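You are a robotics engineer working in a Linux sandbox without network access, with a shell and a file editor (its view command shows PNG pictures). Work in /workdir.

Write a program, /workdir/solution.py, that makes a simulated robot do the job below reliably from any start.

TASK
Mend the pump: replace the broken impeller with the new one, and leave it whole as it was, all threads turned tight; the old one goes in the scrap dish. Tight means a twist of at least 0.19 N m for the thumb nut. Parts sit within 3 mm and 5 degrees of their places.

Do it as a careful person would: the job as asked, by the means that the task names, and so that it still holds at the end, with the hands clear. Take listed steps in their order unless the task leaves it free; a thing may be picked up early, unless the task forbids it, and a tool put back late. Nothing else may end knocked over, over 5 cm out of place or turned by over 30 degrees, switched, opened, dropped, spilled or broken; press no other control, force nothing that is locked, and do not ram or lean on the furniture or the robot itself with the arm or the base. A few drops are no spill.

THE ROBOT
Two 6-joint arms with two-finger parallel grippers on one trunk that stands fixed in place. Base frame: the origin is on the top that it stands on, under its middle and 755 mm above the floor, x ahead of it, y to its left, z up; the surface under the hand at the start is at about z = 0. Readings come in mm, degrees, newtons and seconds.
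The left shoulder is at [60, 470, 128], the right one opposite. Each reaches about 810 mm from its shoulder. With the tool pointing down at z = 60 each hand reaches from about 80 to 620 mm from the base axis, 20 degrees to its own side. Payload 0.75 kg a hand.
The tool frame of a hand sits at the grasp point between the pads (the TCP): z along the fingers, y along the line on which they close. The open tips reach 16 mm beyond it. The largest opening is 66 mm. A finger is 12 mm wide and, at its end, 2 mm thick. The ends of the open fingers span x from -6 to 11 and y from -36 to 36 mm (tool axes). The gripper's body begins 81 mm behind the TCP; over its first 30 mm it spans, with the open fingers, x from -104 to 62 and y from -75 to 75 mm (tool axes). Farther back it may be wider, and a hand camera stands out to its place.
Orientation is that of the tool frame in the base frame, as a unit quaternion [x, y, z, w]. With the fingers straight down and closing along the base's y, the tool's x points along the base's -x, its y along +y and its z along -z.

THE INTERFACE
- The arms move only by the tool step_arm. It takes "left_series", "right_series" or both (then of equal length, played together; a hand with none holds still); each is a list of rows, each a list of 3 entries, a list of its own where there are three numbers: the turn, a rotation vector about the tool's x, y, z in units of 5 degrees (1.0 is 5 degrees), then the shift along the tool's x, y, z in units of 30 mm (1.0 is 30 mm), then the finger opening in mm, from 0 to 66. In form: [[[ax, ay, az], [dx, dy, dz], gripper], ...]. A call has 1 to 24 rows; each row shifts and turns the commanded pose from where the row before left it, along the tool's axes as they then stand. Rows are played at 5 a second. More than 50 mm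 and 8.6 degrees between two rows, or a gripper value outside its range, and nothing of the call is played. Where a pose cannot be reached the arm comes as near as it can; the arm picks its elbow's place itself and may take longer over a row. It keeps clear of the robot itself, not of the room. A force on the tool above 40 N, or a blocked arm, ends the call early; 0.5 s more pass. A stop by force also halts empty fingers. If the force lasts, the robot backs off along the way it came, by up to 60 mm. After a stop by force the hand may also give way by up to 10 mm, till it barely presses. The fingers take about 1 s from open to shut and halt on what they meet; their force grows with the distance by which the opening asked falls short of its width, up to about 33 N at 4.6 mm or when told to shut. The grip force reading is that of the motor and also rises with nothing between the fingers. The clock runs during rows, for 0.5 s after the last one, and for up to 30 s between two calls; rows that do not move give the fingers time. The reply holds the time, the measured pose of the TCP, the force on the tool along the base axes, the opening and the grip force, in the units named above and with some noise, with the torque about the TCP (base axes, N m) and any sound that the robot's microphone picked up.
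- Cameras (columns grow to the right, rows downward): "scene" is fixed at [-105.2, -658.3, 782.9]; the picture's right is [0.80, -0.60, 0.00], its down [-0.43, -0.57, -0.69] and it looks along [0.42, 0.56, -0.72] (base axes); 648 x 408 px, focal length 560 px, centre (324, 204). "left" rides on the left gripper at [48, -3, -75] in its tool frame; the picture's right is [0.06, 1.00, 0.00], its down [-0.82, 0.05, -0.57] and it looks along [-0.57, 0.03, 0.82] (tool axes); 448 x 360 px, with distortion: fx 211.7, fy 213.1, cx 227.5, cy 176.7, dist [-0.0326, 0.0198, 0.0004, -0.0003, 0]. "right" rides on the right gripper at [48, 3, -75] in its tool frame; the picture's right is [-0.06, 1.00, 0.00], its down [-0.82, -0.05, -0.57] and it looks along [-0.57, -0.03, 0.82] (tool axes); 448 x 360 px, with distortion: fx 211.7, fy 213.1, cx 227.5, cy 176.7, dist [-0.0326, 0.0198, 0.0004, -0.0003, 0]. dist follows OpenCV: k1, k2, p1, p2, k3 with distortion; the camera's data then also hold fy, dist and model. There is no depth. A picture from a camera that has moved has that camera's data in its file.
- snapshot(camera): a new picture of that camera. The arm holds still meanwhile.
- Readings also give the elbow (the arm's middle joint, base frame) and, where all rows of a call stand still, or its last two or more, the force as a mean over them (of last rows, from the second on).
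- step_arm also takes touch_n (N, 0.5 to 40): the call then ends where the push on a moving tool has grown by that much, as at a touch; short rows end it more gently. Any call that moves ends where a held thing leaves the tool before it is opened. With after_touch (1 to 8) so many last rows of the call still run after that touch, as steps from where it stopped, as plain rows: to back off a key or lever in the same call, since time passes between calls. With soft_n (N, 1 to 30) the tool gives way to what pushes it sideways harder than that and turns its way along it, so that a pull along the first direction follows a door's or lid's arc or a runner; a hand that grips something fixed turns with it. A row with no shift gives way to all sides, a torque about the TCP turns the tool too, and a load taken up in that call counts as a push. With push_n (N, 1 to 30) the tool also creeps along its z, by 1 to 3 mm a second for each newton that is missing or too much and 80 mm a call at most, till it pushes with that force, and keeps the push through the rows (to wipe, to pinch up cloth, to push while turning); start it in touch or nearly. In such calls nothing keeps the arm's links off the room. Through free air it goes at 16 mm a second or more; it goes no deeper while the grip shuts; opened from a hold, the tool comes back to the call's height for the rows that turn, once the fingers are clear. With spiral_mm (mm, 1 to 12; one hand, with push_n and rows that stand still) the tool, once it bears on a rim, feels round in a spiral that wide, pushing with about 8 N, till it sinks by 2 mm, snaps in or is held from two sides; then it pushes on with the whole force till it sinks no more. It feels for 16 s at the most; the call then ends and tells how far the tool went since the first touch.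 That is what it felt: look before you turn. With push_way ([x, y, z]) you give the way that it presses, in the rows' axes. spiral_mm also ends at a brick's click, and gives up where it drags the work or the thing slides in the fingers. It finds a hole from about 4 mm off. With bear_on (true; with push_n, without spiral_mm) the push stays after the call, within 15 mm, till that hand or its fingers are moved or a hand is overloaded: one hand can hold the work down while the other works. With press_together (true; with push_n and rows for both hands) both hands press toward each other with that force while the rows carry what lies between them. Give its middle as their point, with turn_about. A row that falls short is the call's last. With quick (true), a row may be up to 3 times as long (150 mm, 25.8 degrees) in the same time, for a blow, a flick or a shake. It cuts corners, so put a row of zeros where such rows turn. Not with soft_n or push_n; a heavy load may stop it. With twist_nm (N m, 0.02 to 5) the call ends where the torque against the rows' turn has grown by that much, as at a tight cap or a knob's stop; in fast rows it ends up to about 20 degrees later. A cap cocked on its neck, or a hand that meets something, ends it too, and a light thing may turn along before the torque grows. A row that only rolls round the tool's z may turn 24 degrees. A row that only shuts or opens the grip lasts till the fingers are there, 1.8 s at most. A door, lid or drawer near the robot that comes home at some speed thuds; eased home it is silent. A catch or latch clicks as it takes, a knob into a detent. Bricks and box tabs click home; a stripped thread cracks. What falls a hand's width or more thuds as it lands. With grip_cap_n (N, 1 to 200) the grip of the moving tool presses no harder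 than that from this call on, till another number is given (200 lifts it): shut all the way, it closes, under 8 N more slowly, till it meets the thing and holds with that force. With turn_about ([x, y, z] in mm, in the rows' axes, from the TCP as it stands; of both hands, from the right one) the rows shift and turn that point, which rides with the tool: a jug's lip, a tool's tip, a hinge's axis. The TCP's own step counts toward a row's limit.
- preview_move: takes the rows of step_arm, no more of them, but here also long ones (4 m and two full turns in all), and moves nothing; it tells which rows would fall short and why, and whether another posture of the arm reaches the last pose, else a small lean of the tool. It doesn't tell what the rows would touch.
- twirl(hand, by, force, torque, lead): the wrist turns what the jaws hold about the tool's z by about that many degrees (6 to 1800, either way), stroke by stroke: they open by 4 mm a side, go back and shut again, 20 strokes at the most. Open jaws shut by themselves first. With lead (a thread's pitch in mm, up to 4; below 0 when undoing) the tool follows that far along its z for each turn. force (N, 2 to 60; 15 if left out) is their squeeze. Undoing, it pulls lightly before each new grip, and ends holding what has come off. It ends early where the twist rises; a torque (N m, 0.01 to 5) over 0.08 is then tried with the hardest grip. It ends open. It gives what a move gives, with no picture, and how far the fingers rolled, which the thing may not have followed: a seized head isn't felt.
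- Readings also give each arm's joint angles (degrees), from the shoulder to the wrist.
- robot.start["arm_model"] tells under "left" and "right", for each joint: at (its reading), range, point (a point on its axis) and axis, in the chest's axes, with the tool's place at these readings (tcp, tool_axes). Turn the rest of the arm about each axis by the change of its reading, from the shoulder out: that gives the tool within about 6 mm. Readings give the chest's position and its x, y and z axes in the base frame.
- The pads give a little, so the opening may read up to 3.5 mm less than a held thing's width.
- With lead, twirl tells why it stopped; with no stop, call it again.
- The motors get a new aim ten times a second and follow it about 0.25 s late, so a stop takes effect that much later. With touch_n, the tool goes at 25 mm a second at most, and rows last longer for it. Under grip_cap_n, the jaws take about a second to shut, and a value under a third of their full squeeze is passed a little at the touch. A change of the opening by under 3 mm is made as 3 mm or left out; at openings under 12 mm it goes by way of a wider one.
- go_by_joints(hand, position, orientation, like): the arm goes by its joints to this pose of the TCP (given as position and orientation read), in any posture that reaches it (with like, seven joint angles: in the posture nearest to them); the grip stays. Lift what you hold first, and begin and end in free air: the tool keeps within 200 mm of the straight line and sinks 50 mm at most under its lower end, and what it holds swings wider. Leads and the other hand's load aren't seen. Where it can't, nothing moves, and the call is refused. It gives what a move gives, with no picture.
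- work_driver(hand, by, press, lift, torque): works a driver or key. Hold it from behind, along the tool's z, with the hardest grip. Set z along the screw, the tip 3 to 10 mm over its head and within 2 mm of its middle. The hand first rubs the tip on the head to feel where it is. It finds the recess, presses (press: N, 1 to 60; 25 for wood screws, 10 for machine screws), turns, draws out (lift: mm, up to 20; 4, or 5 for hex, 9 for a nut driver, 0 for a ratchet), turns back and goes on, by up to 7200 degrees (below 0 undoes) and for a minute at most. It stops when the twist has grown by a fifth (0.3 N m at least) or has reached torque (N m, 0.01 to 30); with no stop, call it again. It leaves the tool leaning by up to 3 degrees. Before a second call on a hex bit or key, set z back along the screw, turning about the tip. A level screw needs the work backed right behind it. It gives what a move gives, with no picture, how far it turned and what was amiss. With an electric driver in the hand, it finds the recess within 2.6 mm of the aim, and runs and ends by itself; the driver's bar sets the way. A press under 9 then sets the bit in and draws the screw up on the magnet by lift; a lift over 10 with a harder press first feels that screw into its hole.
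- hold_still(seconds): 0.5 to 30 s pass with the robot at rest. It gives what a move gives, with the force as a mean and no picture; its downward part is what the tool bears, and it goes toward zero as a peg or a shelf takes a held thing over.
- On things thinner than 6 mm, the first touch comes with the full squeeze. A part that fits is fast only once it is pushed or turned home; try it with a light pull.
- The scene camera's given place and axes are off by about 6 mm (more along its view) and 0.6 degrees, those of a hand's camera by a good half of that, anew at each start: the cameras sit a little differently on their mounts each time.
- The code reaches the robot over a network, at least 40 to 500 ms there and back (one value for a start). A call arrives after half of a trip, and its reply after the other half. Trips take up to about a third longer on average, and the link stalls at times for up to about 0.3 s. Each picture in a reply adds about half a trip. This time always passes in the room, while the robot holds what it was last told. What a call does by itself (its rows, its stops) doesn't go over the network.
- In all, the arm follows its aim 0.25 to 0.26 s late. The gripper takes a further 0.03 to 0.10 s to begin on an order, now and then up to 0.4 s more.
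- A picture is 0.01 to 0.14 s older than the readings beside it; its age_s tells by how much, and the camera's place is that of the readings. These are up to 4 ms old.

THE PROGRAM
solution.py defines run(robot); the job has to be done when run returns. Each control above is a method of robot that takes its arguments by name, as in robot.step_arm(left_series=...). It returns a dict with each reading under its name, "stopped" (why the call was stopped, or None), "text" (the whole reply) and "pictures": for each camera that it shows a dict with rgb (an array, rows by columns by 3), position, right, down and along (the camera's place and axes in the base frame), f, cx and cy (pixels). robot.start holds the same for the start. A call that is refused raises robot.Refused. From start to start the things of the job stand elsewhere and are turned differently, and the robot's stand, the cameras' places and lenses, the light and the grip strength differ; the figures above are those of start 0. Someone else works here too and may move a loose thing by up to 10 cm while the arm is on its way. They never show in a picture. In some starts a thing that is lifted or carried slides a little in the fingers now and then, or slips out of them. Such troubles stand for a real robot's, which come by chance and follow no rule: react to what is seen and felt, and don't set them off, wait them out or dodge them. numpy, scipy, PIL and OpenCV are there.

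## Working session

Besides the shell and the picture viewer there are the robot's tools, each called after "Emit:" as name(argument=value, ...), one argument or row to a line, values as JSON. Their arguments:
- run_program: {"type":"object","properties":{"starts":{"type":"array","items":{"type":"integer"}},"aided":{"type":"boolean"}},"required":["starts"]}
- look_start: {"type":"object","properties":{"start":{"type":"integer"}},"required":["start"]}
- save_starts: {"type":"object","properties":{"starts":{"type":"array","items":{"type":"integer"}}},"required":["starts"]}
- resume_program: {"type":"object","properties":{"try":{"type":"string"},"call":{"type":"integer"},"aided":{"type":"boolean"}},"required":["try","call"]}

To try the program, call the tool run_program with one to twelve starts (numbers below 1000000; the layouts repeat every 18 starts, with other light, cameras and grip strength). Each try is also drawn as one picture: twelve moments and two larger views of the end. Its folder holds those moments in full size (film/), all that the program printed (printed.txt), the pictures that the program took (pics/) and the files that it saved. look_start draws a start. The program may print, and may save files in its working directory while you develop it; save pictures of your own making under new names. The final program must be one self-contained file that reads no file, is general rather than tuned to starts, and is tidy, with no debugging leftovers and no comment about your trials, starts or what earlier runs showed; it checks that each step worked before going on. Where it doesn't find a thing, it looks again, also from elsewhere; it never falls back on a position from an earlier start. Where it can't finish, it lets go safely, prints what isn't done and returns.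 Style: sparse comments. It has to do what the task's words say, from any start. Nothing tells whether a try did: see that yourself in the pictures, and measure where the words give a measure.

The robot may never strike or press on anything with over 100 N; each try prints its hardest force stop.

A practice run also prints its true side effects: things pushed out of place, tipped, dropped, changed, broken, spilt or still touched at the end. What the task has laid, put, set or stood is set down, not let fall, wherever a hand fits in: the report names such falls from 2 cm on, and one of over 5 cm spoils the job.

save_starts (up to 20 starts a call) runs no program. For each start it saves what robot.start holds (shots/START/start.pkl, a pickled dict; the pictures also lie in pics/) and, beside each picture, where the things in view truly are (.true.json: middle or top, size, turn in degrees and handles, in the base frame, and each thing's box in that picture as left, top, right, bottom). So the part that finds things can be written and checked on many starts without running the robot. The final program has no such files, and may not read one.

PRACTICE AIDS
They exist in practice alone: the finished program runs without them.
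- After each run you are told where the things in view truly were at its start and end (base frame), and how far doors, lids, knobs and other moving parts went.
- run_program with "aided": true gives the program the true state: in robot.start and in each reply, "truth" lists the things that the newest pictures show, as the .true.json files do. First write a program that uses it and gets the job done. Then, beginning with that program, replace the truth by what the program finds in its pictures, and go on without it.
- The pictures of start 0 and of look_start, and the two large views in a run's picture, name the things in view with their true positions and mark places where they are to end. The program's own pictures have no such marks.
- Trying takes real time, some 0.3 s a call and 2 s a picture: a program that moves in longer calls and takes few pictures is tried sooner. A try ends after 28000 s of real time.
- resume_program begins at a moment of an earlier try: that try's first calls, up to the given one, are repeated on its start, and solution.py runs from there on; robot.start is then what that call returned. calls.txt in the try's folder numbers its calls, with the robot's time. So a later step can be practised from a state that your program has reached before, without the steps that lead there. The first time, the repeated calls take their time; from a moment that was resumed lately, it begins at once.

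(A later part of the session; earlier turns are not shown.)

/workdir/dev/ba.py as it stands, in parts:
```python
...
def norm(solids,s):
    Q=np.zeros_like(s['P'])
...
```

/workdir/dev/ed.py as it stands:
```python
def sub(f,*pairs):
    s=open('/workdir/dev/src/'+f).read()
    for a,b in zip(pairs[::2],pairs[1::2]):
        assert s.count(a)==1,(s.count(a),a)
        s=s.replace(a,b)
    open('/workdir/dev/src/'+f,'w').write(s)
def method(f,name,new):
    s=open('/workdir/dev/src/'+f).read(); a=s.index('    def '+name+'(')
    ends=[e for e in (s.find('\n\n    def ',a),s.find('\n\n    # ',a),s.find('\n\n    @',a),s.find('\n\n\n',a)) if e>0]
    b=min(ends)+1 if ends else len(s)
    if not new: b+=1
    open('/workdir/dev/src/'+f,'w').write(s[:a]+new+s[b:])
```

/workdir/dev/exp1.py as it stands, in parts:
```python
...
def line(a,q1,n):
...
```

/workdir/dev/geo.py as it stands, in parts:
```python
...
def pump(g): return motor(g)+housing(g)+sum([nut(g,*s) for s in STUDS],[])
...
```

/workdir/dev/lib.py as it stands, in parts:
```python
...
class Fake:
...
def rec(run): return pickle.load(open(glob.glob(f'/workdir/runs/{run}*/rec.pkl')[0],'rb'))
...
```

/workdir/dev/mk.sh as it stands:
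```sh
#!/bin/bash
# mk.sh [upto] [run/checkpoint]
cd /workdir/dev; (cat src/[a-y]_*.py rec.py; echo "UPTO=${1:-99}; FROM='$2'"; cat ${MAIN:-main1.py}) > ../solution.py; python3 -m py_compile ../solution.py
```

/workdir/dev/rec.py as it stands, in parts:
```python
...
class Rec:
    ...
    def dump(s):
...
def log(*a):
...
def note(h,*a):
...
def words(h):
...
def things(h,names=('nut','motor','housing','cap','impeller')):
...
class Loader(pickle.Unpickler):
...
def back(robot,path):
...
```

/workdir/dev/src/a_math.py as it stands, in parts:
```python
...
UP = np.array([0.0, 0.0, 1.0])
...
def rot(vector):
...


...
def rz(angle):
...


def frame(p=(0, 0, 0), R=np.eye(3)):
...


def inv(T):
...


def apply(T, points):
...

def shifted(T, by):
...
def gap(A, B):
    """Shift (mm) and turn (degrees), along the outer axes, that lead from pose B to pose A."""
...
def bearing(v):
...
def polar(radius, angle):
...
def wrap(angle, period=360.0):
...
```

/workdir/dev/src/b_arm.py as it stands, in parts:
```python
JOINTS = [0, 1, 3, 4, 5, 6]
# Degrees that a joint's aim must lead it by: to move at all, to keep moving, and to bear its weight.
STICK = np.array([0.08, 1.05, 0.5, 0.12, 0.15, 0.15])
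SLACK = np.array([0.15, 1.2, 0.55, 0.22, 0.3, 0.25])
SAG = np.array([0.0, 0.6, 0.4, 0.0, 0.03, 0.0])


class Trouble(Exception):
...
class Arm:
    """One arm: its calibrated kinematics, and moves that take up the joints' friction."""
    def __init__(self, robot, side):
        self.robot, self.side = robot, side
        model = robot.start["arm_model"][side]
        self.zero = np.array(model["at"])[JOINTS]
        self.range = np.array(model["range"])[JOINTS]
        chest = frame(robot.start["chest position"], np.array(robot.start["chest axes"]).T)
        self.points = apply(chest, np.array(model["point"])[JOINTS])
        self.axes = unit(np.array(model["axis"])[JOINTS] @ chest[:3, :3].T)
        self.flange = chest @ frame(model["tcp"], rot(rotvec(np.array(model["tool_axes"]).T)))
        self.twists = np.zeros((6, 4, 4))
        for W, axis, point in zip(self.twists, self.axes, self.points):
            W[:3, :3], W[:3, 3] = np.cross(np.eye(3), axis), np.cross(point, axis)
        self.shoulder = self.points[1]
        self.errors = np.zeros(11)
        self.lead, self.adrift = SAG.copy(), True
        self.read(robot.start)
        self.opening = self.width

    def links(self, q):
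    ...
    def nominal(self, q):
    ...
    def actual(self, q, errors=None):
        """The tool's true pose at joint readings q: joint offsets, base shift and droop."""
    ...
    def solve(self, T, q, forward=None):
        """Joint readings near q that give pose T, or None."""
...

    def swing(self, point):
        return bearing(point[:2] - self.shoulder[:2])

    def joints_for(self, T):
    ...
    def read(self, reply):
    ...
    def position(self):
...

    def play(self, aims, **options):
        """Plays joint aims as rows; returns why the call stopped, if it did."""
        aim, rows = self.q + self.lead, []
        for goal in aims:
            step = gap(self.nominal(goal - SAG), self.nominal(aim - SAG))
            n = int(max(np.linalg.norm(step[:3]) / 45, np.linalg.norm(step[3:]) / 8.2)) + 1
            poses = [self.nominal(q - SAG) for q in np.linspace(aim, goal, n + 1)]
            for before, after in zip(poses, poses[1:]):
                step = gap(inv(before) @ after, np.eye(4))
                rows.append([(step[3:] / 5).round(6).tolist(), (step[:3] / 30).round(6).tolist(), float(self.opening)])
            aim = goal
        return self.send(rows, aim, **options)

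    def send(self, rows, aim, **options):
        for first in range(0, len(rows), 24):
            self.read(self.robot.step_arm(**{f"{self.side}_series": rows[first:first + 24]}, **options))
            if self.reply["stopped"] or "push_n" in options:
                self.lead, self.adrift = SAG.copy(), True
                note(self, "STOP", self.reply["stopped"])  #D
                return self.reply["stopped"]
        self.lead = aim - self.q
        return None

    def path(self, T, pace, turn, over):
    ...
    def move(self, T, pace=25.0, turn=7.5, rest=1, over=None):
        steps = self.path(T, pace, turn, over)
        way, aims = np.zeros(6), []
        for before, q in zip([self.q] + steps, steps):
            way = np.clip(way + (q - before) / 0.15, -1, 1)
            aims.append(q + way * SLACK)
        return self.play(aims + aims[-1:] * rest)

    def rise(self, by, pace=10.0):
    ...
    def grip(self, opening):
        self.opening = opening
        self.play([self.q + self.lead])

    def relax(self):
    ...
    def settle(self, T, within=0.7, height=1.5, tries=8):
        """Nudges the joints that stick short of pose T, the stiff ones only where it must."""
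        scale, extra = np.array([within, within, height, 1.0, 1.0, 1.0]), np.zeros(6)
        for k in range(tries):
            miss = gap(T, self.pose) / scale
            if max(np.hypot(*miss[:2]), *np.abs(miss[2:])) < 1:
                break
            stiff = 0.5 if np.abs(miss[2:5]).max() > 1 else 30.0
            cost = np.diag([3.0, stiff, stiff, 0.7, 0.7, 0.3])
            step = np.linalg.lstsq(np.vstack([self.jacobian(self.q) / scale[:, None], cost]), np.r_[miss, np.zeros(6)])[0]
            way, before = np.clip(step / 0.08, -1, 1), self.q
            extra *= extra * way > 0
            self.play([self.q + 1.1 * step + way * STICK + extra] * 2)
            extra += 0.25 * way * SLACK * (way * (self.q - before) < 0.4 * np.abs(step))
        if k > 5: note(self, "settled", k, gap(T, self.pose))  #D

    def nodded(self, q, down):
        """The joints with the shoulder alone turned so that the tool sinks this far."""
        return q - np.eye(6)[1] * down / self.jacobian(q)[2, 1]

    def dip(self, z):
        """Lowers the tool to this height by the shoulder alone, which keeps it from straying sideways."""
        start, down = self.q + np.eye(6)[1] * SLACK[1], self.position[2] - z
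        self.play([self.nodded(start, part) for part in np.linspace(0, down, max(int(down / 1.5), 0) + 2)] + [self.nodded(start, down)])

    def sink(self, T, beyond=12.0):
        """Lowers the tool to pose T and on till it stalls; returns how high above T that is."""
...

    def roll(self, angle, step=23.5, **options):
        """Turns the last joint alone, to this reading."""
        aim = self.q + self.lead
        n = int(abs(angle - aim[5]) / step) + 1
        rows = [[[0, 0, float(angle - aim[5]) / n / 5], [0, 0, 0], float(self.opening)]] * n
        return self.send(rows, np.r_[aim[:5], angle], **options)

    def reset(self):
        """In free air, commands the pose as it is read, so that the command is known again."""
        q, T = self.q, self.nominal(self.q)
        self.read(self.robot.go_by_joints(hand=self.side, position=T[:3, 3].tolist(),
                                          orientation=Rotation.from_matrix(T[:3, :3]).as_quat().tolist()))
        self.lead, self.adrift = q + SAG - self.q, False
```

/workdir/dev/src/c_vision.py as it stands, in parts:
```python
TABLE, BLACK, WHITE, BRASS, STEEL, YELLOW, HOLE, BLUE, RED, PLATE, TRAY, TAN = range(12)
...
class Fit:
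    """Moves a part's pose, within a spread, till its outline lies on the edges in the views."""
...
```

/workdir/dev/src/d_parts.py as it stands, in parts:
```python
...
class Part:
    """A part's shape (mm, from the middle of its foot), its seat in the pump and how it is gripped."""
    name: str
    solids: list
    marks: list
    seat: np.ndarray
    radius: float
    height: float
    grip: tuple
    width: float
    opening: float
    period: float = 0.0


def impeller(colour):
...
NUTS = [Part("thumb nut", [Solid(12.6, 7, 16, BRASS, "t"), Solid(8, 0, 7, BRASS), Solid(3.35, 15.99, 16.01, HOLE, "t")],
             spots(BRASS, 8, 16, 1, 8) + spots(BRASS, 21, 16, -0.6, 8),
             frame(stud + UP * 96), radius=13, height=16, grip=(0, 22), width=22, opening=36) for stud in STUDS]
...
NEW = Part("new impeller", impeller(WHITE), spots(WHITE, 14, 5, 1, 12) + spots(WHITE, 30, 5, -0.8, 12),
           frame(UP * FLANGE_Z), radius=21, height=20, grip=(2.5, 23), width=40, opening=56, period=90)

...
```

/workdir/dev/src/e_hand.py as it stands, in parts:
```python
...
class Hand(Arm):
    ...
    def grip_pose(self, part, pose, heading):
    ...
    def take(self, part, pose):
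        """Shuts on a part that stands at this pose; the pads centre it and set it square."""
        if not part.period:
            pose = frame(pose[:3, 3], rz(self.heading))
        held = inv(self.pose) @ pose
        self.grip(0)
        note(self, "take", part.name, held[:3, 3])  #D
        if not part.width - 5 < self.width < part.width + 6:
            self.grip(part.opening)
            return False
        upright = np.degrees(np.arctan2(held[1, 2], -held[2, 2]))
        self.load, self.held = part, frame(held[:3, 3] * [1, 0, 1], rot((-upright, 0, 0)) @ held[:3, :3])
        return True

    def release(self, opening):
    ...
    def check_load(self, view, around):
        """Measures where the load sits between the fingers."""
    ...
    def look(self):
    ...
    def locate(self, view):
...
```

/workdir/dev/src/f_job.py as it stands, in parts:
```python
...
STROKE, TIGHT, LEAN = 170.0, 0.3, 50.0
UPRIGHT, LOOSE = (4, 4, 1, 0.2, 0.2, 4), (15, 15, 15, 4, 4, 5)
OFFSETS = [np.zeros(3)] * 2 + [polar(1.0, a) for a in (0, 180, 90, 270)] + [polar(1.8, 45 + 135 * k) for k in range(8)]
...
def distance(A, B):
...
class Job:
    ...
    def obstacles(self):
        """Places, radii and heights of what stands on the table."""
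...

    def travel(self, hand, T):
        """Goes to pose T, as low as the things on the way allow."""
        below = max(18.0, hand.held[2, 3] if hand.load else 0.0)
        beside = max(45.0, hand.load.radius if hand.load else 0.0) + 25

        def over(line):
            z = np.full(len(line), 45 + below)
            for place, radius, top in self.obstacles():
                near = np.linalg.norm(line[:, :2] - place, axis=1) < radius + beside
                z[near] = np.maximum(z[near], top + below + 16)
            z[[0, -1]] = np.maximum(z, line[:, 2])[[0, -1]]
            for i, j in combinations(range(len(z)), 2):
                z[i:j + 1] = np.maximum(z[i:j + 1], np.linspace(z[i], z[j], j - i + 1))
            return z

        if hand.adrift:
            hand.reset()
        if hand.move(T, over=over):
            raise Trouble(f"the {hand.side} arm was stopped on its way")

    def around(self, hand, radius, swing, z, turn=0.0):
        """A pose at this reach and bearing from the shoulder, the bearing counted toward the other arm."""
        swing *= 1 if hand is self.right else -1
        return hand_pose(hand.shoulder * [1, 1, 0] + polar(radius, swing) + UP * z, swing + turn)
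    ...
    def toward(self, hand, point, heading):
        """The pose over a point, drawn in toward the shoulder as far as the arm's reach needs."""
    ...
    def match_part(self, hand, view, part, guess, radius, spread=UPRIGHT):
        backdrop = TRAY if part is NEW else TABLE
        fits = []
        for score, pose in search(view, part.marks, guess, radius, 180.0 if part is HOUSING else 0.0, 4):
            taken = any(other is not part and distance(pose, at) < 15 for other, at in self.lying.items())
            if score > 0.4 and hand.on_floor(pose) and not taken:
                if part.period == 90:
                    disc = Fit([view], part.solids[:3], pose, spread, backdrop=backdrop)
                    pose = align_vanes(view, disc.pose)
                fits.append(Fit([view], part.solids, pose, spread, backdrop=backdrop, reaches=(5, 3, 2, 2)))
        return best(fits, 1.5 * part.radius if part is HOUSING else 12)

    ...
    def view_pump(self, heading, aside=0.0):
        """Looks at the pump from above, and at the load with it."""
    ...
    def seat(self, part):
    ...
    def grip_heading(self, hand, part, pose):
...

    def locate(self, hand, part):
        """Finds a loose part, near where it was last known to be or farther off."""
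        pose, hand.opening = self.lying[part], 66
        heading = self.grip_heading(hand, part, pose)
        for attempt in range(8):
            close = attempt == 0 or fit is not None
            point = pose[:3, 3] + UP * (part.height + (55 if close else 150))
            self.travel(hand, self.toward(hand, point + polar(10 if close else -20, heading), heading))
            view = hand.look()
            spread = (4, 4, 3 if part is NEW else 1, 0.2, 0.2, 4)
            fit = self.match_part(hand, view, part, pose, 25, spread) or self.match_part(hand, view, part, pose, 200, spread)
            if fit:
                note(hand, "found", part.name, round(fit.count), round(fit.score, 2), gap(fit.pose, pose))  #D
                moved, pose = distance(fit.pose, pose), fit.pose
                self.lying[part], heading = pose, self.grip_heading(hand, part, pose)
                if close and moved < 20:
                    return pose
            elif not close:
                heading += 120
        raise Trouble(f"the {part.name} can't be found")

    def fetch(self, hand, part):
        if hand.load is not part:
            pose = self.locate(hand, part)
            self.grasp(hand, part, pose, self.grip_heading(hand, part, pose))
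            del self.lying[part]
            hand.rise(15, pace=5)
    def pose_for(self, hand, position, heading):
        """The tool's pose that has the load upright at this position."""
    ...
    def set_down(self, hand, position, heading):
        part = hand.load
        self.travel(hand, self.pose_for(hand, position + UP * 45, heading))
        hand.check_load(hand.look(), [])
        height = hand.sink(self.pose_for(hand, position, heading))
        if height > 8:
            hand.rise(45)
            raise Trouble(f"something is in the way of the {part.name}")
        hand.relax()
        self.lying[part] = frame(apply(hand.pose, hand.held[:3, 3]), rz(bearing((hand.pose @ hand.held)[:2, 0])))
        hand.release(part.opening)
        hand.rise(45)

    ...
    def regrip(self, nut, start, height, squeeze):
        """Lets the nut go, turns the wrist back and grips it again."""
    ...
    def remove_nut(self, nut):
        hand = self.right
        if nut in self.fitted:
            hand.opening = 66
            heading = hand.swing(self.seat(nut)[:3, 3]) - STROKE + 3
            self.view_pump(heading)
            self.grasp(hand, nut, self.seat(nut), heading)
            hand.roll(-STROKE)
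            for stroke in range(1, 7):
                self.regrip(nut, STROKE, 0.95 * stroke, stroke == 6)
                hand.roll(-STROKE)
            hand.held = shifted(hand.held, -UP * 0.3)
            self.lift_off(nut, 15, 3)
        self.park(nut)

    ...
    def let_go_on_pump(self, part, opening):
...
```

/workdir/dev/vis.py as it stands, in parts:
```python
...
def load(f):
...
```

View /workdir/pics/a.png

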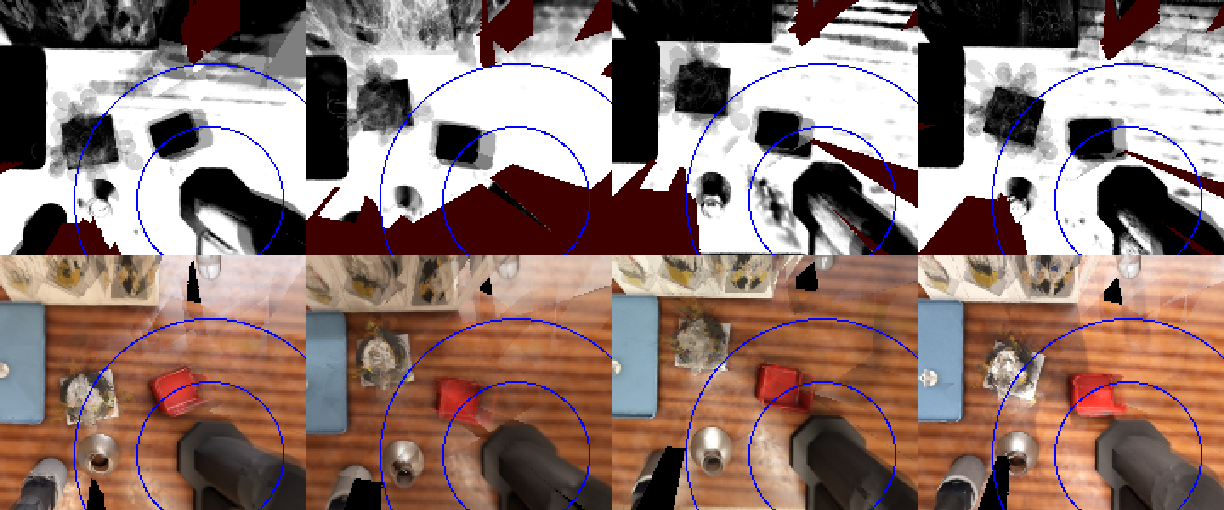

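```bash
cd /workdir/dev; cp -r src src_016; python3 - <<'E'
from ed import *
sub('b_arm.py',
'''# Degrees that a joint's aim must lead it by: to move at all, to keep moving, and to bear its weight.
STICK = np.array([0.08, 1.05, 0.5, 0.12, 0.15, 0.15])
SLACK = np.array([0.15, 1.2, 0.55, 0.22, 0.3, 0.25])
SAG = np.array([0.0, 0.6, 0.4, 0.0, 0.03, 0.0])
''','''SHOULDER = np.eye(6)[1]
''',
'''        self.lead, self.adrift = SAG.copy(), True
        self.read(robot.start)
        self.opening = self.width
''','''        self.read(robot.start)
        self.opening, self.aim, self.adrift = self.width, self.q, True
''',
'''    def swing(self, point):''','''    def reach(self, q):
        return np.linalg.norm(apply(self.links(q)[3], self.points[4])[:2] - self.shoulder[:2])

    def sag(self, q):
        """Degrees that the joints give under the arm's weight."""
        return np.array([0.0, self.reach(q) / 310 - 0.3, 0.46, 0.0, 0.0, 0.0])

    def slack(self):
        """Degrees that a joint's aim must lead it by to overcome its friction."""
        return np.array([0.16, self.reach(self.q) / 570 + 0.32, 0.47, 0.2, 0.24, 0.23])

    def command(self, aim):
        return self.nominal(aim - self.sag(aim))

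    def swing(self, point):''')
method('b_arm.py','play','''    def play(self, aims, **options):
        """Plays joint aims as rows; returns why the call stopped, if it did."""
        rows = []
        for start, goal in zip([self.aim] + aims, aims):
            step = gap(self.command(goal), self.command(start))
            n = int(max(np.linalg.norm(step[:3]) / 45, np.linalg.norm(step[3:]) / 8.2)) + 1
            poses = [self.command(q) for q in np.linspace(start, goal, n + 1)]
            for before, after in zip(poses, poses[1:]):
                step = gap(inv(before) @ after, np.eye(4))
                rows.append([(step[3:] / 5).round(6).tolist(), (step[:3] / 30).round(6).tolist(), float(self.opening)])
        return self.send(rows, aims[-1], **options)
''')
method('b_arm.py','send','''    def send(self, rows, aim, **options):
        for first in range(0, len(rows), 24):
            self.read(self.robot.step_arm(**{f"{self.side}_series": rows[first:first + 24]}, **options))
            if self.reply["stopped"] or "push_n" in options:
                self.aim, self.adrift = self.q + self.sag(self.q), True
                if self.reply["stopped"]: note(self, "STOP", self.reply["stopped"][:90])  #D
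                return self.reply["stopped"]
        self.aim = aim
        return None
''')
sub('b_arm.py','aims.append(q + way * SLACK)','aims.append(q + way * self.slack(q))',
'''    def slack(self):''','''    def slack(self, q):''','self.reach(self.q) / 570','self.reach(q) / 570',
'self.play([self.q + self.lead])','self.play([self.aim])',
'''            self.play([self.q + 1.1 * step + way * STICK + extra] * 2)
            extra += 0.25 * way * SLACK * (way * (self.q - before) < 0.4 * np.abs(step))
        if k > 5: note(self, "settled", k, gap(T, self.pose))  #D
''','''            self.play([self.q + 1.1 * step + way * (self.slack(self.q) - 0.09) + extra] * 2)
            stuck = way * (self.q - before) < 0.4 * np.abs(step)
            extra = np.clip(extra + stuck * way * (0.04 + 0.15 * self.slack(self.q)), -0.6, 0.6)
        self.tally = getattr(self, "tally", []) + [k]  #D
        if k > 5: note(self, "settled", k, gap(T, self.pose))  #D
''',
'return q - np.eye(6)[1] * down','return q - SHOULDER * down',
'self.q + np.eye(6)[1] * SLACK[1]','self.q + SHOULDER * self.slack(self.q)')
method('b_arm.py','sink','''    def sink(self, T):
        """Lowers the tool to pose T and on till it stalls; returns how high above T that is."""
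        if self.position[2] > T[2, 3] + 8:
            self.move(shifted(T, UP * 4), pace=5)
        for depth in (0, 3, 6, 9):
            before = self.position[2]
            self.move(shifted(T, -UP * depth), pace=2)
            if before - self.position[2] < 1.8 and self.position[2] > T[2, 3] - depth + 2:
                break
        note(self, "sunk", depth, gap(self.pose, T))  #D
        return self.position[2] - T[2, 3]
''')
method('b_arm.py','roll','''    def roll(self, angle, step=23.5, **options):
        """Turns the last joint alone, to this reading."""
        n = int(abs(angle - self.aim[5]) / step) + 1
        rows = [[[0, 0, float(angle - self.aim[5]) / n / 5], [0, 0, 0], float(self.opening)]] * n
        return self.send(rows, np.r_[self.aim[:5], angle], **options)
''')
method('b_arm.py','reset','''    def reset(self):
        """In free air, commands the present pose outright, so that the command is known again."""
        aim, T = self.q, self.command(self.q)
        self.read(self.robot.go_by_joints(hand=self.side, position=T[:3, 3].tolist(), like=list(self.reply[f"{self.side}_joint angles"]),
                                          orientation=Rotation.from_matrix(T[:3, :3]).as_quat().tolist()))
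        self.aim, self.adrift = aim, False
''')
E
tail -5 src/b_arm.py; grep -n "lead\|SLACK\|STICK\|SAG" src/*.py
```

```text
        """In free air, commands the present pose outright, so that the command is known again."""
        aim, T = self.q, self.command(self.q)
        self.read(self.robot.go_by_joints(hand=self.side, position=T[:3, 3].tolist(), like=list(self.reply[f"{self.side}_joint angles"]),
                                          orientation=Rotation.from_matrix(T[:3, :3]).as_quat().tolist()))
        self.aim, self.adrift = aim, False
src/a_math.py:50:    """Shift (mm) and turn (degrees), along the outer axes, that lead from pose B to pose A."""
src/b_arm.py:73:        """Degrees that a joint's aim must lead it by to overcome its friction."""
src/f_job.py:509:            hand.play([hand.q + hand.lead] * 6, push_n=force)
src/f_job.py:539:            hand.roll(hand.q[5] + hand.lead[5] + 2.5)
src/f_job.py:540:            note(hand, "twist", hand.q[5], hand.lead[5], words(hand))  #D
```

```bash
cd /workdir/dev; python3 - <<'E'
from ed import *
sub('b_arm.py','self.width, self.q, True','self.width, self.q + self.sag(self.q), True')
method('f_job.py','travel','''    def travel(self, hand, T):
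        """Goes to pose T, as low as the things on the way allow."""
        below = max(18.0, hand.held[2, 3] if hand.load else 0.0)
        beside = max(45.0, hand.load.radius if hand.load else 0.0) + 25

        def over(line):
            z = np.full(len(line), 45 + below)
            for place, radius, top in self.obstacles():
                near = np.linalg.norm(line[:, :2] - place, axis=1) < radius + beside
                z[near] = np.maximum(z[near], top + below + 16)
            z[[0, -1]] = np.maximum(z, line[:, 2])[[0, -1]]
            for i, j in combinations(range(len(z)), 2):
                z[i:j + 1] = np.maximum(z[i:j + 1], np.linspace(z[i], z[j], j - i + 1))
            return z

        far = distance(T, hand.pose) > 100
        if hand.adrift:
            hand.reset()
        if hand.move(T, over=over) or np.abs(gap(T, hand.pose)).max() > 20:
            hand.adrift = True
            raise Trouble(f"the {hand.side} arm was stopped on its way")
        hand.adrift = far
''')
method('f_job.py','locate','''    def locate(self, hand, part):
        """Finds a loose part, near where it was last known to be or farther off."""
        pose, hand.opening, close = self.lying[part], 66, True
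        heading = self.grip_heading(hand, part, pose)
        for _ in range(8):
            point = pose[:3, 3] + UP * (part.height + (55 if close else 150))
            aside = 100 if wrap(heading - hand.swing(point)) < 0 else -100
            self.travel(hand, self.toward(hand, point, heading + aside * close))
            first = hand.look()
            fit = self.match_part(hand, first, part, pose, 25) or self.match_part(hand, first, part, pose, 200)
            if fit and close and distance(fit.pose, pose) < 20:
                self.travel(hand, self.toward(hand, point, heading))
                both = Fit([first, hand.look()], part.solids, fit.pose, STEREO, backdrop=part.backdrop, reaches=(6, 4, 3, 2, 2))
                note(hand, "found", part.name, round(fit.count), round(fit.score, 2), gap(fit.pose, pose)[:3], round(both.count), round(both.score, 2), gap(both.pose, fit.pose)[[0, 1, 2, 5]])  #D
                if both.score > 0.5:
                    self.lying[part] = both.pose
                    return both.pose
            elif fit:
                note(hand, "spotted", part.name, round(fit.count), round(fit.score, 2), gap(fit.pose, pose)[:3])  #D
                pose = self.lying[part] = fit.pose
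                heading = self.grip_heading(hand, part, pose)
            elif not close:
                heading += 120
            close = fit is not None
        raise Trouble(f"the {part.name} can't be found")
''')
sub('f_job.py','UPRIGHT, LOOSE = (4, 4, 1, 0.2, 0.2, 4), (15, 15, 15, 4, 4, 5)','UPRIGHT, STEREO, LOOSE = (4, 4, 1, 0.2, 0.2, 4), (4, 4, 4, 0.2, 0.2, 4), (15, 15, 15, 4, 4, 5)',
'''        backdrop = TRAY if part is NEW else TABLE
''','''        backdrop = part.backdrop
''',
'''        self.lying[part] = frame(apply(hand.pose, hand.held[:3, 3]), rz(''','''        self.lying[part] = frame([*apply(hand.pose, hand.held[:3, 3])[:2], position[2]], rz(''')
sub('d_parts.py','''    period: float = 0.0
''','''    period: float = 0.0
    backdrop: int = TABLE
''','opening=56, period=90','opening=56, period=90, backdrop=TRAY')
method('f_job.py','regrip','''    def regrip(self, nut, start, height):
        """Lets the nut go, turns the wrist back and grips it again."""
        hand = self.right
        hand.release(34)
        hand.roll(start)
        pose = shifted(self.seat(nut), UP * height)
        hand.settle(hand.grip_pose(nut, pose, hand.heading), 1.0, 2.0, 3)
        if not hand.take(nut, pose):
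            raise Trouble("the thumb nut couldn't be gripped again")
''')
sub('f_job.py','0.95 * stroke, stroke == 6)','0.95 * stroke)','hand.q + hand.lead] * 6','hand.aim] * 6')
sub('e_hand.py','''        note(self, "take", part.name, held[:3, 3])  #D
''','''        if part not in NUTS or np.abs(held[:3, 3] - [0, 0, 22]).max() > 2: note(self, "take", part.name, held[:3, 3])  #D
''')
E
cat > exp10.py <<'E'
def run(robot):
    robot=Rec(robot)
    try:
        job=back(robot,FROM); hand=job.right
        for h in (job.right,job.left): h.aim=h.q+h.sag(h.q); h.adrift=True
        for p in NUTS: job.lying[p][2,3]=0; p.backdrop=TABLE
        nut=NUTS[0]
        job.fetch(hand,nut)
        hand.check_load(hand.look(),[])
        heading = hand.swing(job.seat(nut)[:3, 3]) + STROKE - 3
        for off,push in ((0,3.5),(0,1.5),(1.5,3.5),(2.5,3.5),(3.5,3.5),(0,3.5)):
            job.view_pump(heading)
            T=job.pose_for(hand,job.seat(nut)[:3,3]+UP*7+polar(off,30),heading)
            job.travel(hand,shifted(T,UP*15)); hand.reset()
            above = hand.actual(hand.nodded(hand.joints_for(T), -4.0))
            hand.move(above,pace=3); hand.settle(above,0.45)
            hand.dip(T[2,3]-push); z=hand.position[2]
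            note(hand,'dipped',off,push,gap(hand.pose@hand.held,shifted(job.seat(nut),UP*7))[:5],things(hand,['nut','motor']))
            for a in (-85,0,85,170):
                hand.roll(a); note(hand,' rolled',a,hand.position[2]-z)
            note(hand,'after',things(hand,['nut','motor']))
            if (off,push)==(0,3.5) and hasattr(job,'seen'): break
            job.seen=1
            hand.relax(); hand.roll(-170); hand.roll(-173); hand.rise(15,pace=3); note(hand,'lifted',hand.position[2]-z,things(hand,['nut','motor']))
        hand.relax()
        for stroke in range(1,9):
            job.regrip(nut,-STROKE,max(6-0.95*stroke,0))
            stopped=hand.roll(STROKE,23.5 if stroke<5 else 8,twist_nm=0.1)
            note(hand,'stroke',stroke,hand.q[5],hand.position[2])
            if stopped: break
        note(hand,'stop',things(hand,['nut','motor']))
        job.regrip(nut,-60,0)
        for k in range(30):
            hand.roll(hand.aim[5]+1.5); T=[hand.torque[2]]
            for _ in range(2): hand.play([hand.aim]*2); T.append(hand.torque[2])
            note(hand,'twist',hand.q[5],hand.aim[5]-hand.q[5],np.array(T),hand.position[:2],words(hand)[60:],things(hand,['nut','motor']) if k%4==0 else '')
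        hand.relax(); job.let_go_on_pump(nut,34)
        log(hand.tally)
    except Exception:
        log(traceback.format_exc()); print('failed')
    finally:
        robot.dump()
E
MAIN=exp10.py ./mk.sh 99 016_start7/12
```

```text
(no output)
```

Emit:
resume_program(
  try="016_start7",
  call=422,
  aided=true,
)

```text
start 7: the program ran to its end; ended at 1067 s after 289 calls; force stops 1, the hardest at 40 N; side effects: none; picture: runs/017_start7/film.png
truly, at the start (base frame, mm): drain pump motor middle [360.0, -110.0, 52.0], turned -94.0 degrees; new impeller middle [291.0, 144.0, 16.0], turned -151.0 degrees; pump housing middle [358.0, -110.0, 90.0], turned -94.0 degrees; thumb nut middle [412.0, -114.0, 104.0], turned -94.0 degrees; thumb nut middle [342.0, -61.0, 104.0], turned -94.0 degrees; thumb nut middle [335.0, -155.0, 104.0], turned -94.0 degrees; pump scrap top [249.0, -330.0, 4.0], turned -99.0 degrees; scrap dish middle [249.0, -330.0, 15.0], turned -99.0 degrees; large fountain tier middle [60.0, -140.0, 16.0], turned -81.0 degrees; drain pump leaflet middle [595.0, -100.0, 133.0], turned -90.0 degrees
truly, at the end (base frame, mm): drain pump motor middle [394.0, -143.0, 52.0], turned -78.0 degrees; new impeller middle [393.0, -143.0, 66.0], turned 103.0 degrees; pump housing middle [391.0, -144.0, 90.0], turned -78.0 degrees; shaft cap middle [394.0, -143.0, 83.0], turned -56.0 degrees; thumb nut middle [444.0, -132.0, 104.0], turned 86.0 degrees; thumb nut middle [355.0, -291.0, 8.0], turned -101.0 degrees; thumb nut middle [173.0, -230.0, 8.0], turned -71.0 degrees; broken impeller middle [251.0, -329.0, 14.0], turned -102.0 degrees; pump scrap top [249.0, -330.0, 4.0], turned -99.0 degrees; drain pump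 leaflet middle [595.0, -100.0, 133.0], turned -90.0 degrees; scrap dish middle [249.0, -330.0, 15.0], turned -99.0 degrees; pump spares tray middle [325.0, 150.0, 8.0], turned -90.0 degrees; large fountain tier middle [60.0, -140.0, 16.0], turned -81.0 degrees; juice jug middle [635.0, 260.0, 65.0], turned 0.0 degrees; sparkling water jug middle [635.0, -460.0, 65.0], turned 0.0 degrees
```

```bash
cd /workdir/runs; cut -c1-250 017_start7/log.txt | sed 's/; nut 355[^|]*//'
```

```text
428 699 r found thumb nut 49 1.0 [-0.19 -0.52 0.56] 93 0.96 [-0.13 0.08 0.34 -0.] |Fz -3 Tz -0.06 w 66.0
434 705 r in hand thumb nut 32 0.63 [-1.4 -0.7 0 0 0 -0.] 34 0.68 [-1.3 -0.8 -0.5 -0.3 -0.9 -0.] |Fz -9 Tz -0.04 w 23.6
437 712 r pump 279 0.9 [-0.08 0.21 -0.06 -0.16 0.08 -0.21] |Fz -7 Tz -0.08 w 22.3
437 712 r in hand thumb nut 38 0.78 [-2.3 -0.5 0 0 0 -0.] 38 0.79 [-1.7 -0.5 -0.5 -0.2 2.4 -0.] |Fz -7 Tz -0.08 w 22.3
444 719 r dipped 0 3.5 [0.85 0.66 -0.68 0.17 0.02] mot 360 -114 52 -94 0; nut 412 -118 110 97 0|Fz 7 Tz 0.0 w 22.0
445 721 r rolled -85 -0.26 |Fz 9 Tz 0.09 w 22.0
446 722 r rolled 0 -0.54 |Fz 2 Tz 0.02 w 22.0
447 724 r rolled 85 -0.98 |Fz 4 Tz 0.06 w 22.0
448 725 r rolled 170 -1.1 |Fz 3 Tz 0.07 w 22.0
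449 725 r after mot 362 -115 52 -93 0; nut 413 -117 109 122 0|Fz 3 Tz 0.07 w 22.0
454 732 r lifted 14.03 mot 364 -116 52 -91 0; nut 416 -117 125 104 0|Fz -8 Tz 0.04 w 22.0
456 734 r pump 272 0.93 [5.73 -3.55 0.1 0.01 -0.02 3.35] |Fz 4 Tz 0.05 w 22.0
456 734 r in hand thumb nut 37 0.75 [0.5 0.2 0 0 0 -0.] 37 0.75 [1. 0.2 -0.6 -0.3 0.3 -0.] |Fz 4 Tz 0.05 w 22.0
461 740 r dipped 0 1.5 [0.74 0.23 -0.09 -0.16 -0.03] mot 364 -116 52 -91 0; nut 417 -119 111 97 1|Fz 5 Tz -0.01 w 22.0
462 742 r rolled -85 -1.48 |Fz 7 Tz 0.06 w 22.0
463 743 r rolled 0 -1.66 |Fz 10 Tz 0.07 w 22.0
464 745 r rolled 85 -1.84 |Fz 3 Tz 0.11 w 22.0
465 746 r rolled 170 -2.22 |Fz 2 Tz 0.05 w 22.0
466 746 r after mot 368 -118 52 -90 0; nut 420 -118 109 122 0|Fz 2 Tz 0.05 w 22.0
471 753 r lifted 14.18 mot 371 -120 52 -88 0; nut 423 -118 126 104 1|Fz -7 Tz 0.03 w 22.0
473 755 r pump 268 0.92 [6.31 -3.89 -0.36 -0.02 0.01 3.11] |Fz 4 Tz 0.08 w 22.0
473 755 r in hand thumb nut 36 0.75 [0.1 0.1 0 0 0 0.] 32 0.68 [0.3 0.2 -0.5 0.1 -1.3 0.] |Fz 4 Tz 0.08 w 22.0
484 767 r settled 7 [0.68 0.44 -1.27 0.49 -0.31 -0.08] |Fz -1 Tz 0.04 w 22.0
486 770 r dipped 1.5 3.5 [1.2 0.58 0.08 -0.64 -0.72] mot 371 -120 52 -88 0; nut 424 -119 111 99 1|Fz 2 Tz -0.06 w 22.0
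487 771 r rolled -85 -1.98 |Fz 8 Tz 0.05 w 22.3
488 772 r rolled 0 -2.53 |Fz 6 Tz 0.1 w 22.0
489 774 r rolled 85 -2.4 |Fz 1 Tz 0.04 w 22.0
490 776 r rolled 170 -2.97 |Fz 2 Tz 0.08 w 22.0
491 776 r after mot 375 -122 52 -86 0; nut 427 -119 109 120 0|Fz 2 Tz 0.08 w 22.0
496 783 r lifted 13.63 mot 379 -124 52 -84 0; nut 431 -118 126 102 0|Fz -8 Tz 0.0 w 22.0
498 785 r pump 252 0.92 [7.61 -3.72 -0.24 -0.23 -0.1 3.71] |Fz 2 Tz 0.04 w 22.0
498 785 r in hand thumb nut 35 0.75 [-1. -0.1 0 0 0 -0.] 35 0.76 [0.3 -0.1 -1.4 -0.3 1.4 -0.] |Fz 2 Tz 0.04 w 22.0
504 792 r dipped 2.5 3.5 [2.49 1.22 -0.88 0.18 -0.17] mot 379 -124 52 -84 0; nut 433 -118 111 97 0|Fz 4 Tz -0.02 w 22.0
505 793 r rolled -85 -0.14 |Fz 7 Tz 0.05 w 22.0
506 795 r rolled 0 -3.77 |Fz -0 Tz 0.01 w 22.0
507 796 r rolled 85 -5.03 |Fz 1 Tz 0.01 w 22.0
508 798 r rolled 170 -5.14 |Fz 6 Tz 0.17 w 22.3
509 798 r after mot 382 -123 52 -82 0; nut 437 -125 106 121 2|Fz 6 Tz 0.17 w 22.3
514 805 r lifted 14.45 mot 380 -128 52 -85 0; nut 429 -114 126 103 2|Fz -6 Tz -0.01 w 22.0
516 807 r pump 256 0.9 [1.78 -4.55 -0.5 -0.16 -0.06 -1.28] |Fz 2 Tz 0.09 w 22.0
516 807 r in hand thumb nut 37 0.78 [-0.4 0.1 0 0 0 -0.] 39 0.81 [-0.3 0.1 -0.2 -0.2 -0.3 -0.] |Fz 2 Tz 0.09 w 22.0
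524 816 r dipped 3.5 3.5 [3.51 1.55 -0.52 -0.35 -0.13] mot 380 -128 52 -85 0; nut 436 -123 111 98 1|Fz 1 Tz -0.01 w 22.0
525 818 r rolled -85 -0.22 |Fz 7 Tz 0.03 w 22.0
526 819 r rolled 0 -4.69 |Fz 7 Tz 0.06 w 22.0
527 820 r rolled 85 -5.02 |Fz 6 Tz 0.05 w 22.0
528 822 r rolled 170 -5.28 |Fz 9 Tz 0.17 w 22.3
529 822 r after mot 384 -128 52 -83 0; nut 439 -131 106 123 2|Fz 9 Tz 0.17 w 22.3
534 829 r lifted 7.87 mot 390 -135 52 -84 0; nut 432 -126 120 104 3|Fz -7 Tz -0.03 w 22.0
536 831 r pump 256 0.92 [9.06 -6.57 0.54 0.05 -0.06 1.72] |Fz 4 Tz 0.1 w 22.0
536 831 r in hand thumb nut 33 0.77 [-0.9 0.2 0 0 0 0.] 34 0.77 [1.5 0.1 -3.1 0 -0.2 0.] |Fz 4 Tz 0.1 w 22.0
545 841 r dipped 0 3.5 [0.03 0.64 -2.17 -0.21 -0.39] mot 390 -135 52 -84 0; nut 442 -129 110 98 0|Fz -1 Tz -0.04 w 22.0
546 842 r rolled -85 -0.4 |Fz 3 Tz 0.01 w 22.0
547 844 r rolled 0 -0.62 |Fz -0 Tz 0.04 w 22.0
548 845 r rolled 85 -1.18 |Fz 2 Tz 0.1 w 22.0
549 847 r rolled 170 -1.19 |Fz 0 Tz 0.07 w 22.0
550 847 r after mot 395 -138 52 -81 0; nut 446 -129 109 120 0|Fz 0 Tz 0.07 w 22.0
557 860 r stroke 1 169.28 123.19 |Fz -1 Tz 0.04 w 23.9
562 872 r stroke 2 168.71 120.18 |Fz 13 Tz 0.04 w 22.0
568 883 r stroke 3 168.94 121.98 |Fz 1 Tz 0.03 w 22.0
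573 895 r stroke 4 168.73 118.2 |Fz 7 Tz 0.08 w 22.0
580 917 r stroke 5 169.04 119.9 |Fz -6 Tz 0.07 w 22.0
586 937 r stroke 6 168.92 116.04 |Fz 8 Tz 0.09 w 22.3
593 957 r stroke 7 169.17 117.55 |Fz 0 Tz 0.07 w 23.9
599 973 r STOP stopped in row 6 (right hand): the torque grew by the amount asked; the commanded pose is |Fz 0 Tz -0.32 w 22.0
599 973 r stroke 8 56.13 115.24 |Fz 0 Tz -0.32 w 22.0
600 973 r stop mot 394 -142 52 -77 0; nut 445 -131 104 97 0|Fz 0 Tz -0.32 w 22.0
606 979 r take thumb nut [-0.33 1.69 29.82] |Fz 2 Tz 0.02 w 23.6
610 982 r twist -61.41 2.58 [0.41 0.36 0.25] [467.03 -140.56] 0.0] | stops so far: 1, the hardest at 40 N mot 394 -143 52 -78 0; nut 444 -132 104 96 0|Fz 7 Tz 0.25 w 23.6
613 985 r twist -59.73 2.39 [0.47 0.36 0.29] [467.03 -140.45] 0.0] | stops so far: 1, the hardest at 40 N |Fz 3 Tz 0.29 w 23.6
616 987 r twist -58.74 2.9 [0.48 0.42 0.35] [467.13 -140.47] 0.0] | stops so far: 1, the hardest at 40 N |Fz 7 Tz 0.35 w 23.6
619 990 r twist -57.01 2.67 [0.37 0.32 0.27] [467.13 -140.46] 0.0] | stops so far: 1, the hardest at 40 N |Fz 5 Tz 0.27 w 23.9
623 993 r twist -55.42 2.58 [0.42 0.35 0.29] [467.23 -140.35] 0.0] | stops so far: 1, the hardest at 40 N mot 394 -143 52 -78 0; nut 444 -132 104 94 0|Fz 5 Tz 0.29 w 23.9
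626 996 r twist -53.74 2.4 [0.38 0.29 0.29] [467.23 -140.35] 0.0] | stops so far: 1, the hardest at 40 N |Fz 5 Tz 0.29 w 23.9
629 998 r twist -52.29 2.45 [0.36 0.32 0.29] [467.32 -140.36] 0.0] | stops so far: 1, the hardest at 40 N |Fz 4 Tz 0.29 w 23.9
632 1001 r twist -50.48 2.14 [0.29 0.3 0.21] [467.32 -140.45] 0.0] | stops so far: 1, the hardest at 40 N |Fz 5 Tz 0.21 w 23.9
636 1004 r twist -49.4 2.57 [0.33 0.28 0.23] [467.32 -140.47] 0.0] | stops so far: 1, the hardest at 40 N mot 394 -143 52 -78 0; nut 444 -132 104 92 0|Fz 6 Tz 0.23 w 23.9
639 1006 r twist -47.57 2.23 [0.26 0.22 0.21] [467.42 -140.48] 0.0] | stops so far: 1, the hardest at 40 N |Fz 2 Tz 0.21 w 23.9
642 1009 r twist -46.08 2.24 [0.22 0.19 0.17] [467.52 -140.57] 0.0] | stops so far: 1, the hardest at 40 N |Fz 2 Tz 0.17 w 23.6
645 1012 r twist -44.58 2.24 [0.25 0.18 0.15] [467.52 -140.56] 0.0] | stops so far: 1, the hardest at 40 N |Fz 1 Tz 0.15 w 23.6
649 1014 r twist -43.31 2.47 [0.25 0.22 0.15] [467.52 -140.71] 0.0] | stops so far: 1, the hardest at 40 N mot 394 -143 52 -78 0; nut 444 -132 104 92 0|Fz 5 Tz 0.15 w 23.6
652 1017 r twist -41.57 2.23 [0.15 0.13 0.13] [467.52 -140.7] 0.0] | stops so far: 1, the hardest at 40 N |Fz 2 Tz 0.13 w 23.6
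655 1020 r twist -39.61 1.78 [0.12 0.11 0.11] [467.52 -140.89] 0.0] | stops so far: 1, the hardest at 40 N |Fz 2 Tz 0.11 w 23.2
658 1022 r twist -38.61 2.27 [0.13 0.12 0.08] [467.52 -140.91] 0.0] | stops so far: 1, the hardest at 40 N |Fz 3 Tz 0.08 w 23.2
662 1025 r twist -36.57 1.74 [0.09 0.06 0.05] [467.62 -141.11] 0.0] | stops so far: 1, the hardest at 40 N mot 394 -143 52 -78 0; nut 444 -132 104 92 0|Fz 1 Tz 0.05 w 22.9
665 1028 r twist -34.77 1.43 [0.06 0.05 0.] [467.52 -140.98] 0.0] | stops so far: 1, the hardest at 40 N |Fz 11 Tz 0.0 w 22.9
668 1031 r twist -32.97 1.13 [-0.05 -0.08 -0.07] [467.52 -141.21] 0.0] | stops so far: 1, the hardest at 40 N |Fz 4 Tz -0.07 w 22.3
671 1033 r twist -31.65 1.31 [0.07 0.01 0.05] [467.43 -141.17] 0.0] | stops so far: 1, the hardest at 40 N |Fz 11 Tz 0.05 w 22.3
675 1036 r twist -30.82 1.99 [0.13 0.13 0.07] [467.52 -141.08] 0.0] | stops so far: 1, the hardest at 40 N mot 394 -143 52 -78 0; nut 444 -132 104 92 0|Fz 2 Tz 0.07 w 22.3
678 1039 r twist -29.7 2.37 [0.17 0.17 0.21] [467.52 -141.19] 0.0] | stops so far: 1, the hardest at 40 N |Fz 1 Tz 0.21 w 22.0
681 1042 r twist -28.39 2.55 [0.29 0.24 0.18] [467.62 -141.2] 0.0] | stops so far: 1, the hardest at 40 N |Fz 0 Tz 0.18 w 22.0
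684 1044 r twist -27.02 2.68 [0.39 0.35 0.32] [467.62 -141.3] 0.0] | stops so far: 1, the hardest at 40 N |Fz 12 Tz 0.32 w 22.0
688 1047 r twist -25.41 2.57 [0.43 0.36 0.32] [467.62 -141.4] 0.0] | stops so far: 1, the hardest at 40 N mot 394 -143 52 -78 0; nut 444 -132 104 91 0|Fz -1 Tz 0.32 w 22.3
691 1050 r twist -24.18 2.84 [0.51 0.43 0.38] [467.62 -141.41] 0.0] | stops so far: 1, the hardest at 40 N |Fz 1 Tz 0.38 w 22.3
694 1052 r twist -22.92 3.08 [0.53 0.45 0.41] [467.62 -141.5] 0.0] | stops so far: 1, the hardest at 40 N |Fz 12 Tz 0.41 w 22.3
697 1055 r twist -21.34 3.01 [0.54 0.47 0.37] [467.72 -141.4] 0.0] | stops so far: 1, the hardest at 40 N |Fz 0 Tz 0.37 w 22.3
701 1058 r twist -20.19 3.36 [0.59 0.57 0.5] [467.62 -141.61] 0.0] | stops so far: 1, the hardest at 40 N mot 394 -143 52 -78 0; nut 444 -132 104 87 0|Fz 11 Tz 0.5 w 22.3
704 1061 r twist -18.22 2.88 [0.57 0.49 0.42] [467.62 -141.6] 0.0] | stops so far: 1, the hardest at 40 N |Fz 0 Tz 0.42 w 22.6
710 1066 r pump 434 0.93 [3.62 -8.43 0.73 0.4 0 5.93] |Fz 4 Tz 0.11 w 66.0
710 1066 r over seat thumb nut (29, 0.97, array([0 , 0 , 0.12, 0 , 0 , -0.])) |Fz 4 Tz 0.11 w 66.0
711 1066 r truth mot 394 -143 52 -78 0; imp 393 -143 66 103 0; hou 391 -144 90 -78 0; cap 394 -143 83 -56 0; nut 444 -132 104 86 0|Fz 4 Tz 0.11 w 66.0
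[0, 0, 1, 0, 7, 1, 3, 4, 2, 1, 2, 1, 2, 1, 2, 1, 2]
```

```bash
cd /workdir/dev; python3 - <<'E'
from lib import *
out=[]
for run in ('016_start0','016_start1','016_start2','016_start7','015_start0','015_start1','015_start2','015_start7'):
    try: J=job(run+'/2')
    except Exception as e: continue
    L=rec(run); h=J.right
    for k in (2,3,4):
        try: n=pickle.load(open(f'/workdir/runs/{run}/{k}.ck','rb')) 
        except Exception: 
            l=Loader(open(f'/workdir/runs/{run}/{k}.ck','rb')); l.robot=None; n,_=l.load()
        for i in range(n+1,min(n+25,len(L))):
            if 'right_grip_width' in L[i][2] and L[i][2]['right_grip_width']<26:
                h.read(L[i][2]); out.append((round(wrap(h.heading-bearing(J.pump[:2,0]),45)),h.width,run[-1])); break
print(sorted(out))
L=rec('017_start7'); h=job('016_start7/12').right
for i in range(599-422,607-422):
    if 'right_grip_width' in L[i][2]:
        h.read(L[i][2]); print(i+422,h.q[1:3],h.position,h.force,h.width,[np.round(np.array(r[1])*30,1) for r in L[i][1]['right_series'][:1]])
E
```

```text
[(-19, 22.3, '7'), (-19, 22.3, '7'), (-16, 22.7, '0'), (-13, 22.8, '2'), (-6, 23.7, '2'), (-2, 23.8, '2'), (12, 23.1, '1'), (12, 23.4, '1'), (13, 22.8, '1'), (13, 23.4, '1'), (16, 22.6, '7'), (16, 22.9, '7'), (17, 22.4, '0'), (19, 22.3, '7'), (19, 22.6, '7'), (21, 22.0, '1'), (21, 22.0, '1'), (21, 22.2, '0')]
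599 [35.32 59.18] [ 469.4  -141.27  115.24] [1.4 2.1 0.3] 22.0 [array([0, 0, 0])]
601 [35.41 59.02] [ 469.6  -141.67  115.23] [-1.2 -0.8 -0.2] 34.1 [array([0., 0., 0.])]
602 [35.46 58.95] [ 469.5  -141.69  115.19] [4.  3.3 2. ] 34.1 [array([0, 0, 0])]
603 [34.   59.13] [ 463.92 -139.78  127.48] [11.5  8.8 -2.2] 34.1 [array([ -3.9,   8.1, -24.2])]
604 [33.92 59.25] [ 464.82 -139.15  127.64] [3.3 2.8 4.7] 34.1 [array([ 1.9, -2.7, 21.4])]
605 [34.08 59.42] [ 465.33 -139.82  125.29] [-1.1 -2.1  3.8] 34.1 [array([ 0.2, -0.1,  2.2])]
606 [34.16 59.32] [ 467.03 -140.44  125.1 ] [-4.3 -4.5  2. ] 23.6 [array([0., 0., 0.])]
```

```bash
cd /workdir/dev; python3 - <<'E'
from lib import *
for run in ('016_start0','016_start7','016_start1','016_start2'):
    L=rec(run); a=Arm(Fake(L[0][2]),'right'); C=None
    for i,(name,kw,r) in enumerate(L):
        if name=='go_by_joints' and kw['hand']=='right': C=None
        if name!='step_arm' or 'right_series' not in kw: continue
        q0=a.q; a.read(r)
        if C is not None:
            for t,s,g in kw['right_series']: C=C@frame(np.array(s)*30,rot(np.array(t)*5))
            qc=a.solve(C,a.q,a.nominal)
            if qc is not None and abs(a.q[1]-q0[1])>.4 and not r['stopped']: print(run,why,i,'moved',(a.q-q0)[1:3],'lag',(qc-a.q),'centred',(qc-a.q+a.sag(a.q))[1:3],'slack',a.slack(a.q)[1].round(2)); C=None
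        if r['stopped'] or 'push_n' in kw: C=a.nominal(a.q); why=(i,(r['stopped'] or 'push')[29:50])
E
```

```text
016_start0 (396, '') 399 moved [-0.47 -4.09] lag [-0.29 -3.93 -1.38  0.09  1.59 -0.25] centred [-2.95 -0.92] slack 1.01
016_start0 (602, ': the torque grew by ') 608 moved [-2.5  -5.94] lag [ 0.03 -1.02 -0.38 -0.06 -0.08  2.07] centred [0.02 0.08] slack 1.05
016_start7 (294, ': the force on the to') 297 moved [-6.99 -4.8 ] lag [-0.02 -1.07 -0.37  0.07  0.17 -0.29] centred [-0.58  0.09] slack 0.75
016_start7 (385, '') 386 moved [-0.5   0.81] lag [-0.01  0.5  -0.81  0.04  0.95 -0.09] centred [ 1.73 -0.35] slack 1.15
016_start7 (462, ': the torque grew by ') 480 moved [-0.83 -7.  ] lag [ 0.05 -1.24 -0.91  0.11  0.39  0.18] centred [ 0.08 -0.45] slack 1.2
016_start7 (549, ': the torque grew by ') 555 moved [-1.09 -6.78] lag [-0.06 -1.24 -0.94  0.08  0.48  1.87] centred [ 0.07 -0.48] slack 1.19
016_start7 (612, ': the torque grew by ') 617 moved [-2.25 -5.66] lag [-0.06 -1.26 -0.67  0.13  0.3   0.85] centred [-0.22 -0.21] slack 1.05
016_start1 (463, ': the torque grew by ') 472 moved [-0.77 -7.41] lag [-0.   -1.29 -0.48  0.12  0.1   0.47] centred [ 0.07 -0.02] slack 1.22
016_start2 (170, ': the force on the to') 173 moved [-8.04 -3.98] lag [-0.32 -0.54 -0.81  0.15  0.6  -0.33] centred [-0.05 -0.35] slack 0.75
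016_start2 (220, ': the force on the to') 223 moved [-8.13 -4.2 ] lag [-0.19 -0.67 -0.73  0.28  0.43 -0.43] centred [-0.22 -0.27] slack 0.73
```

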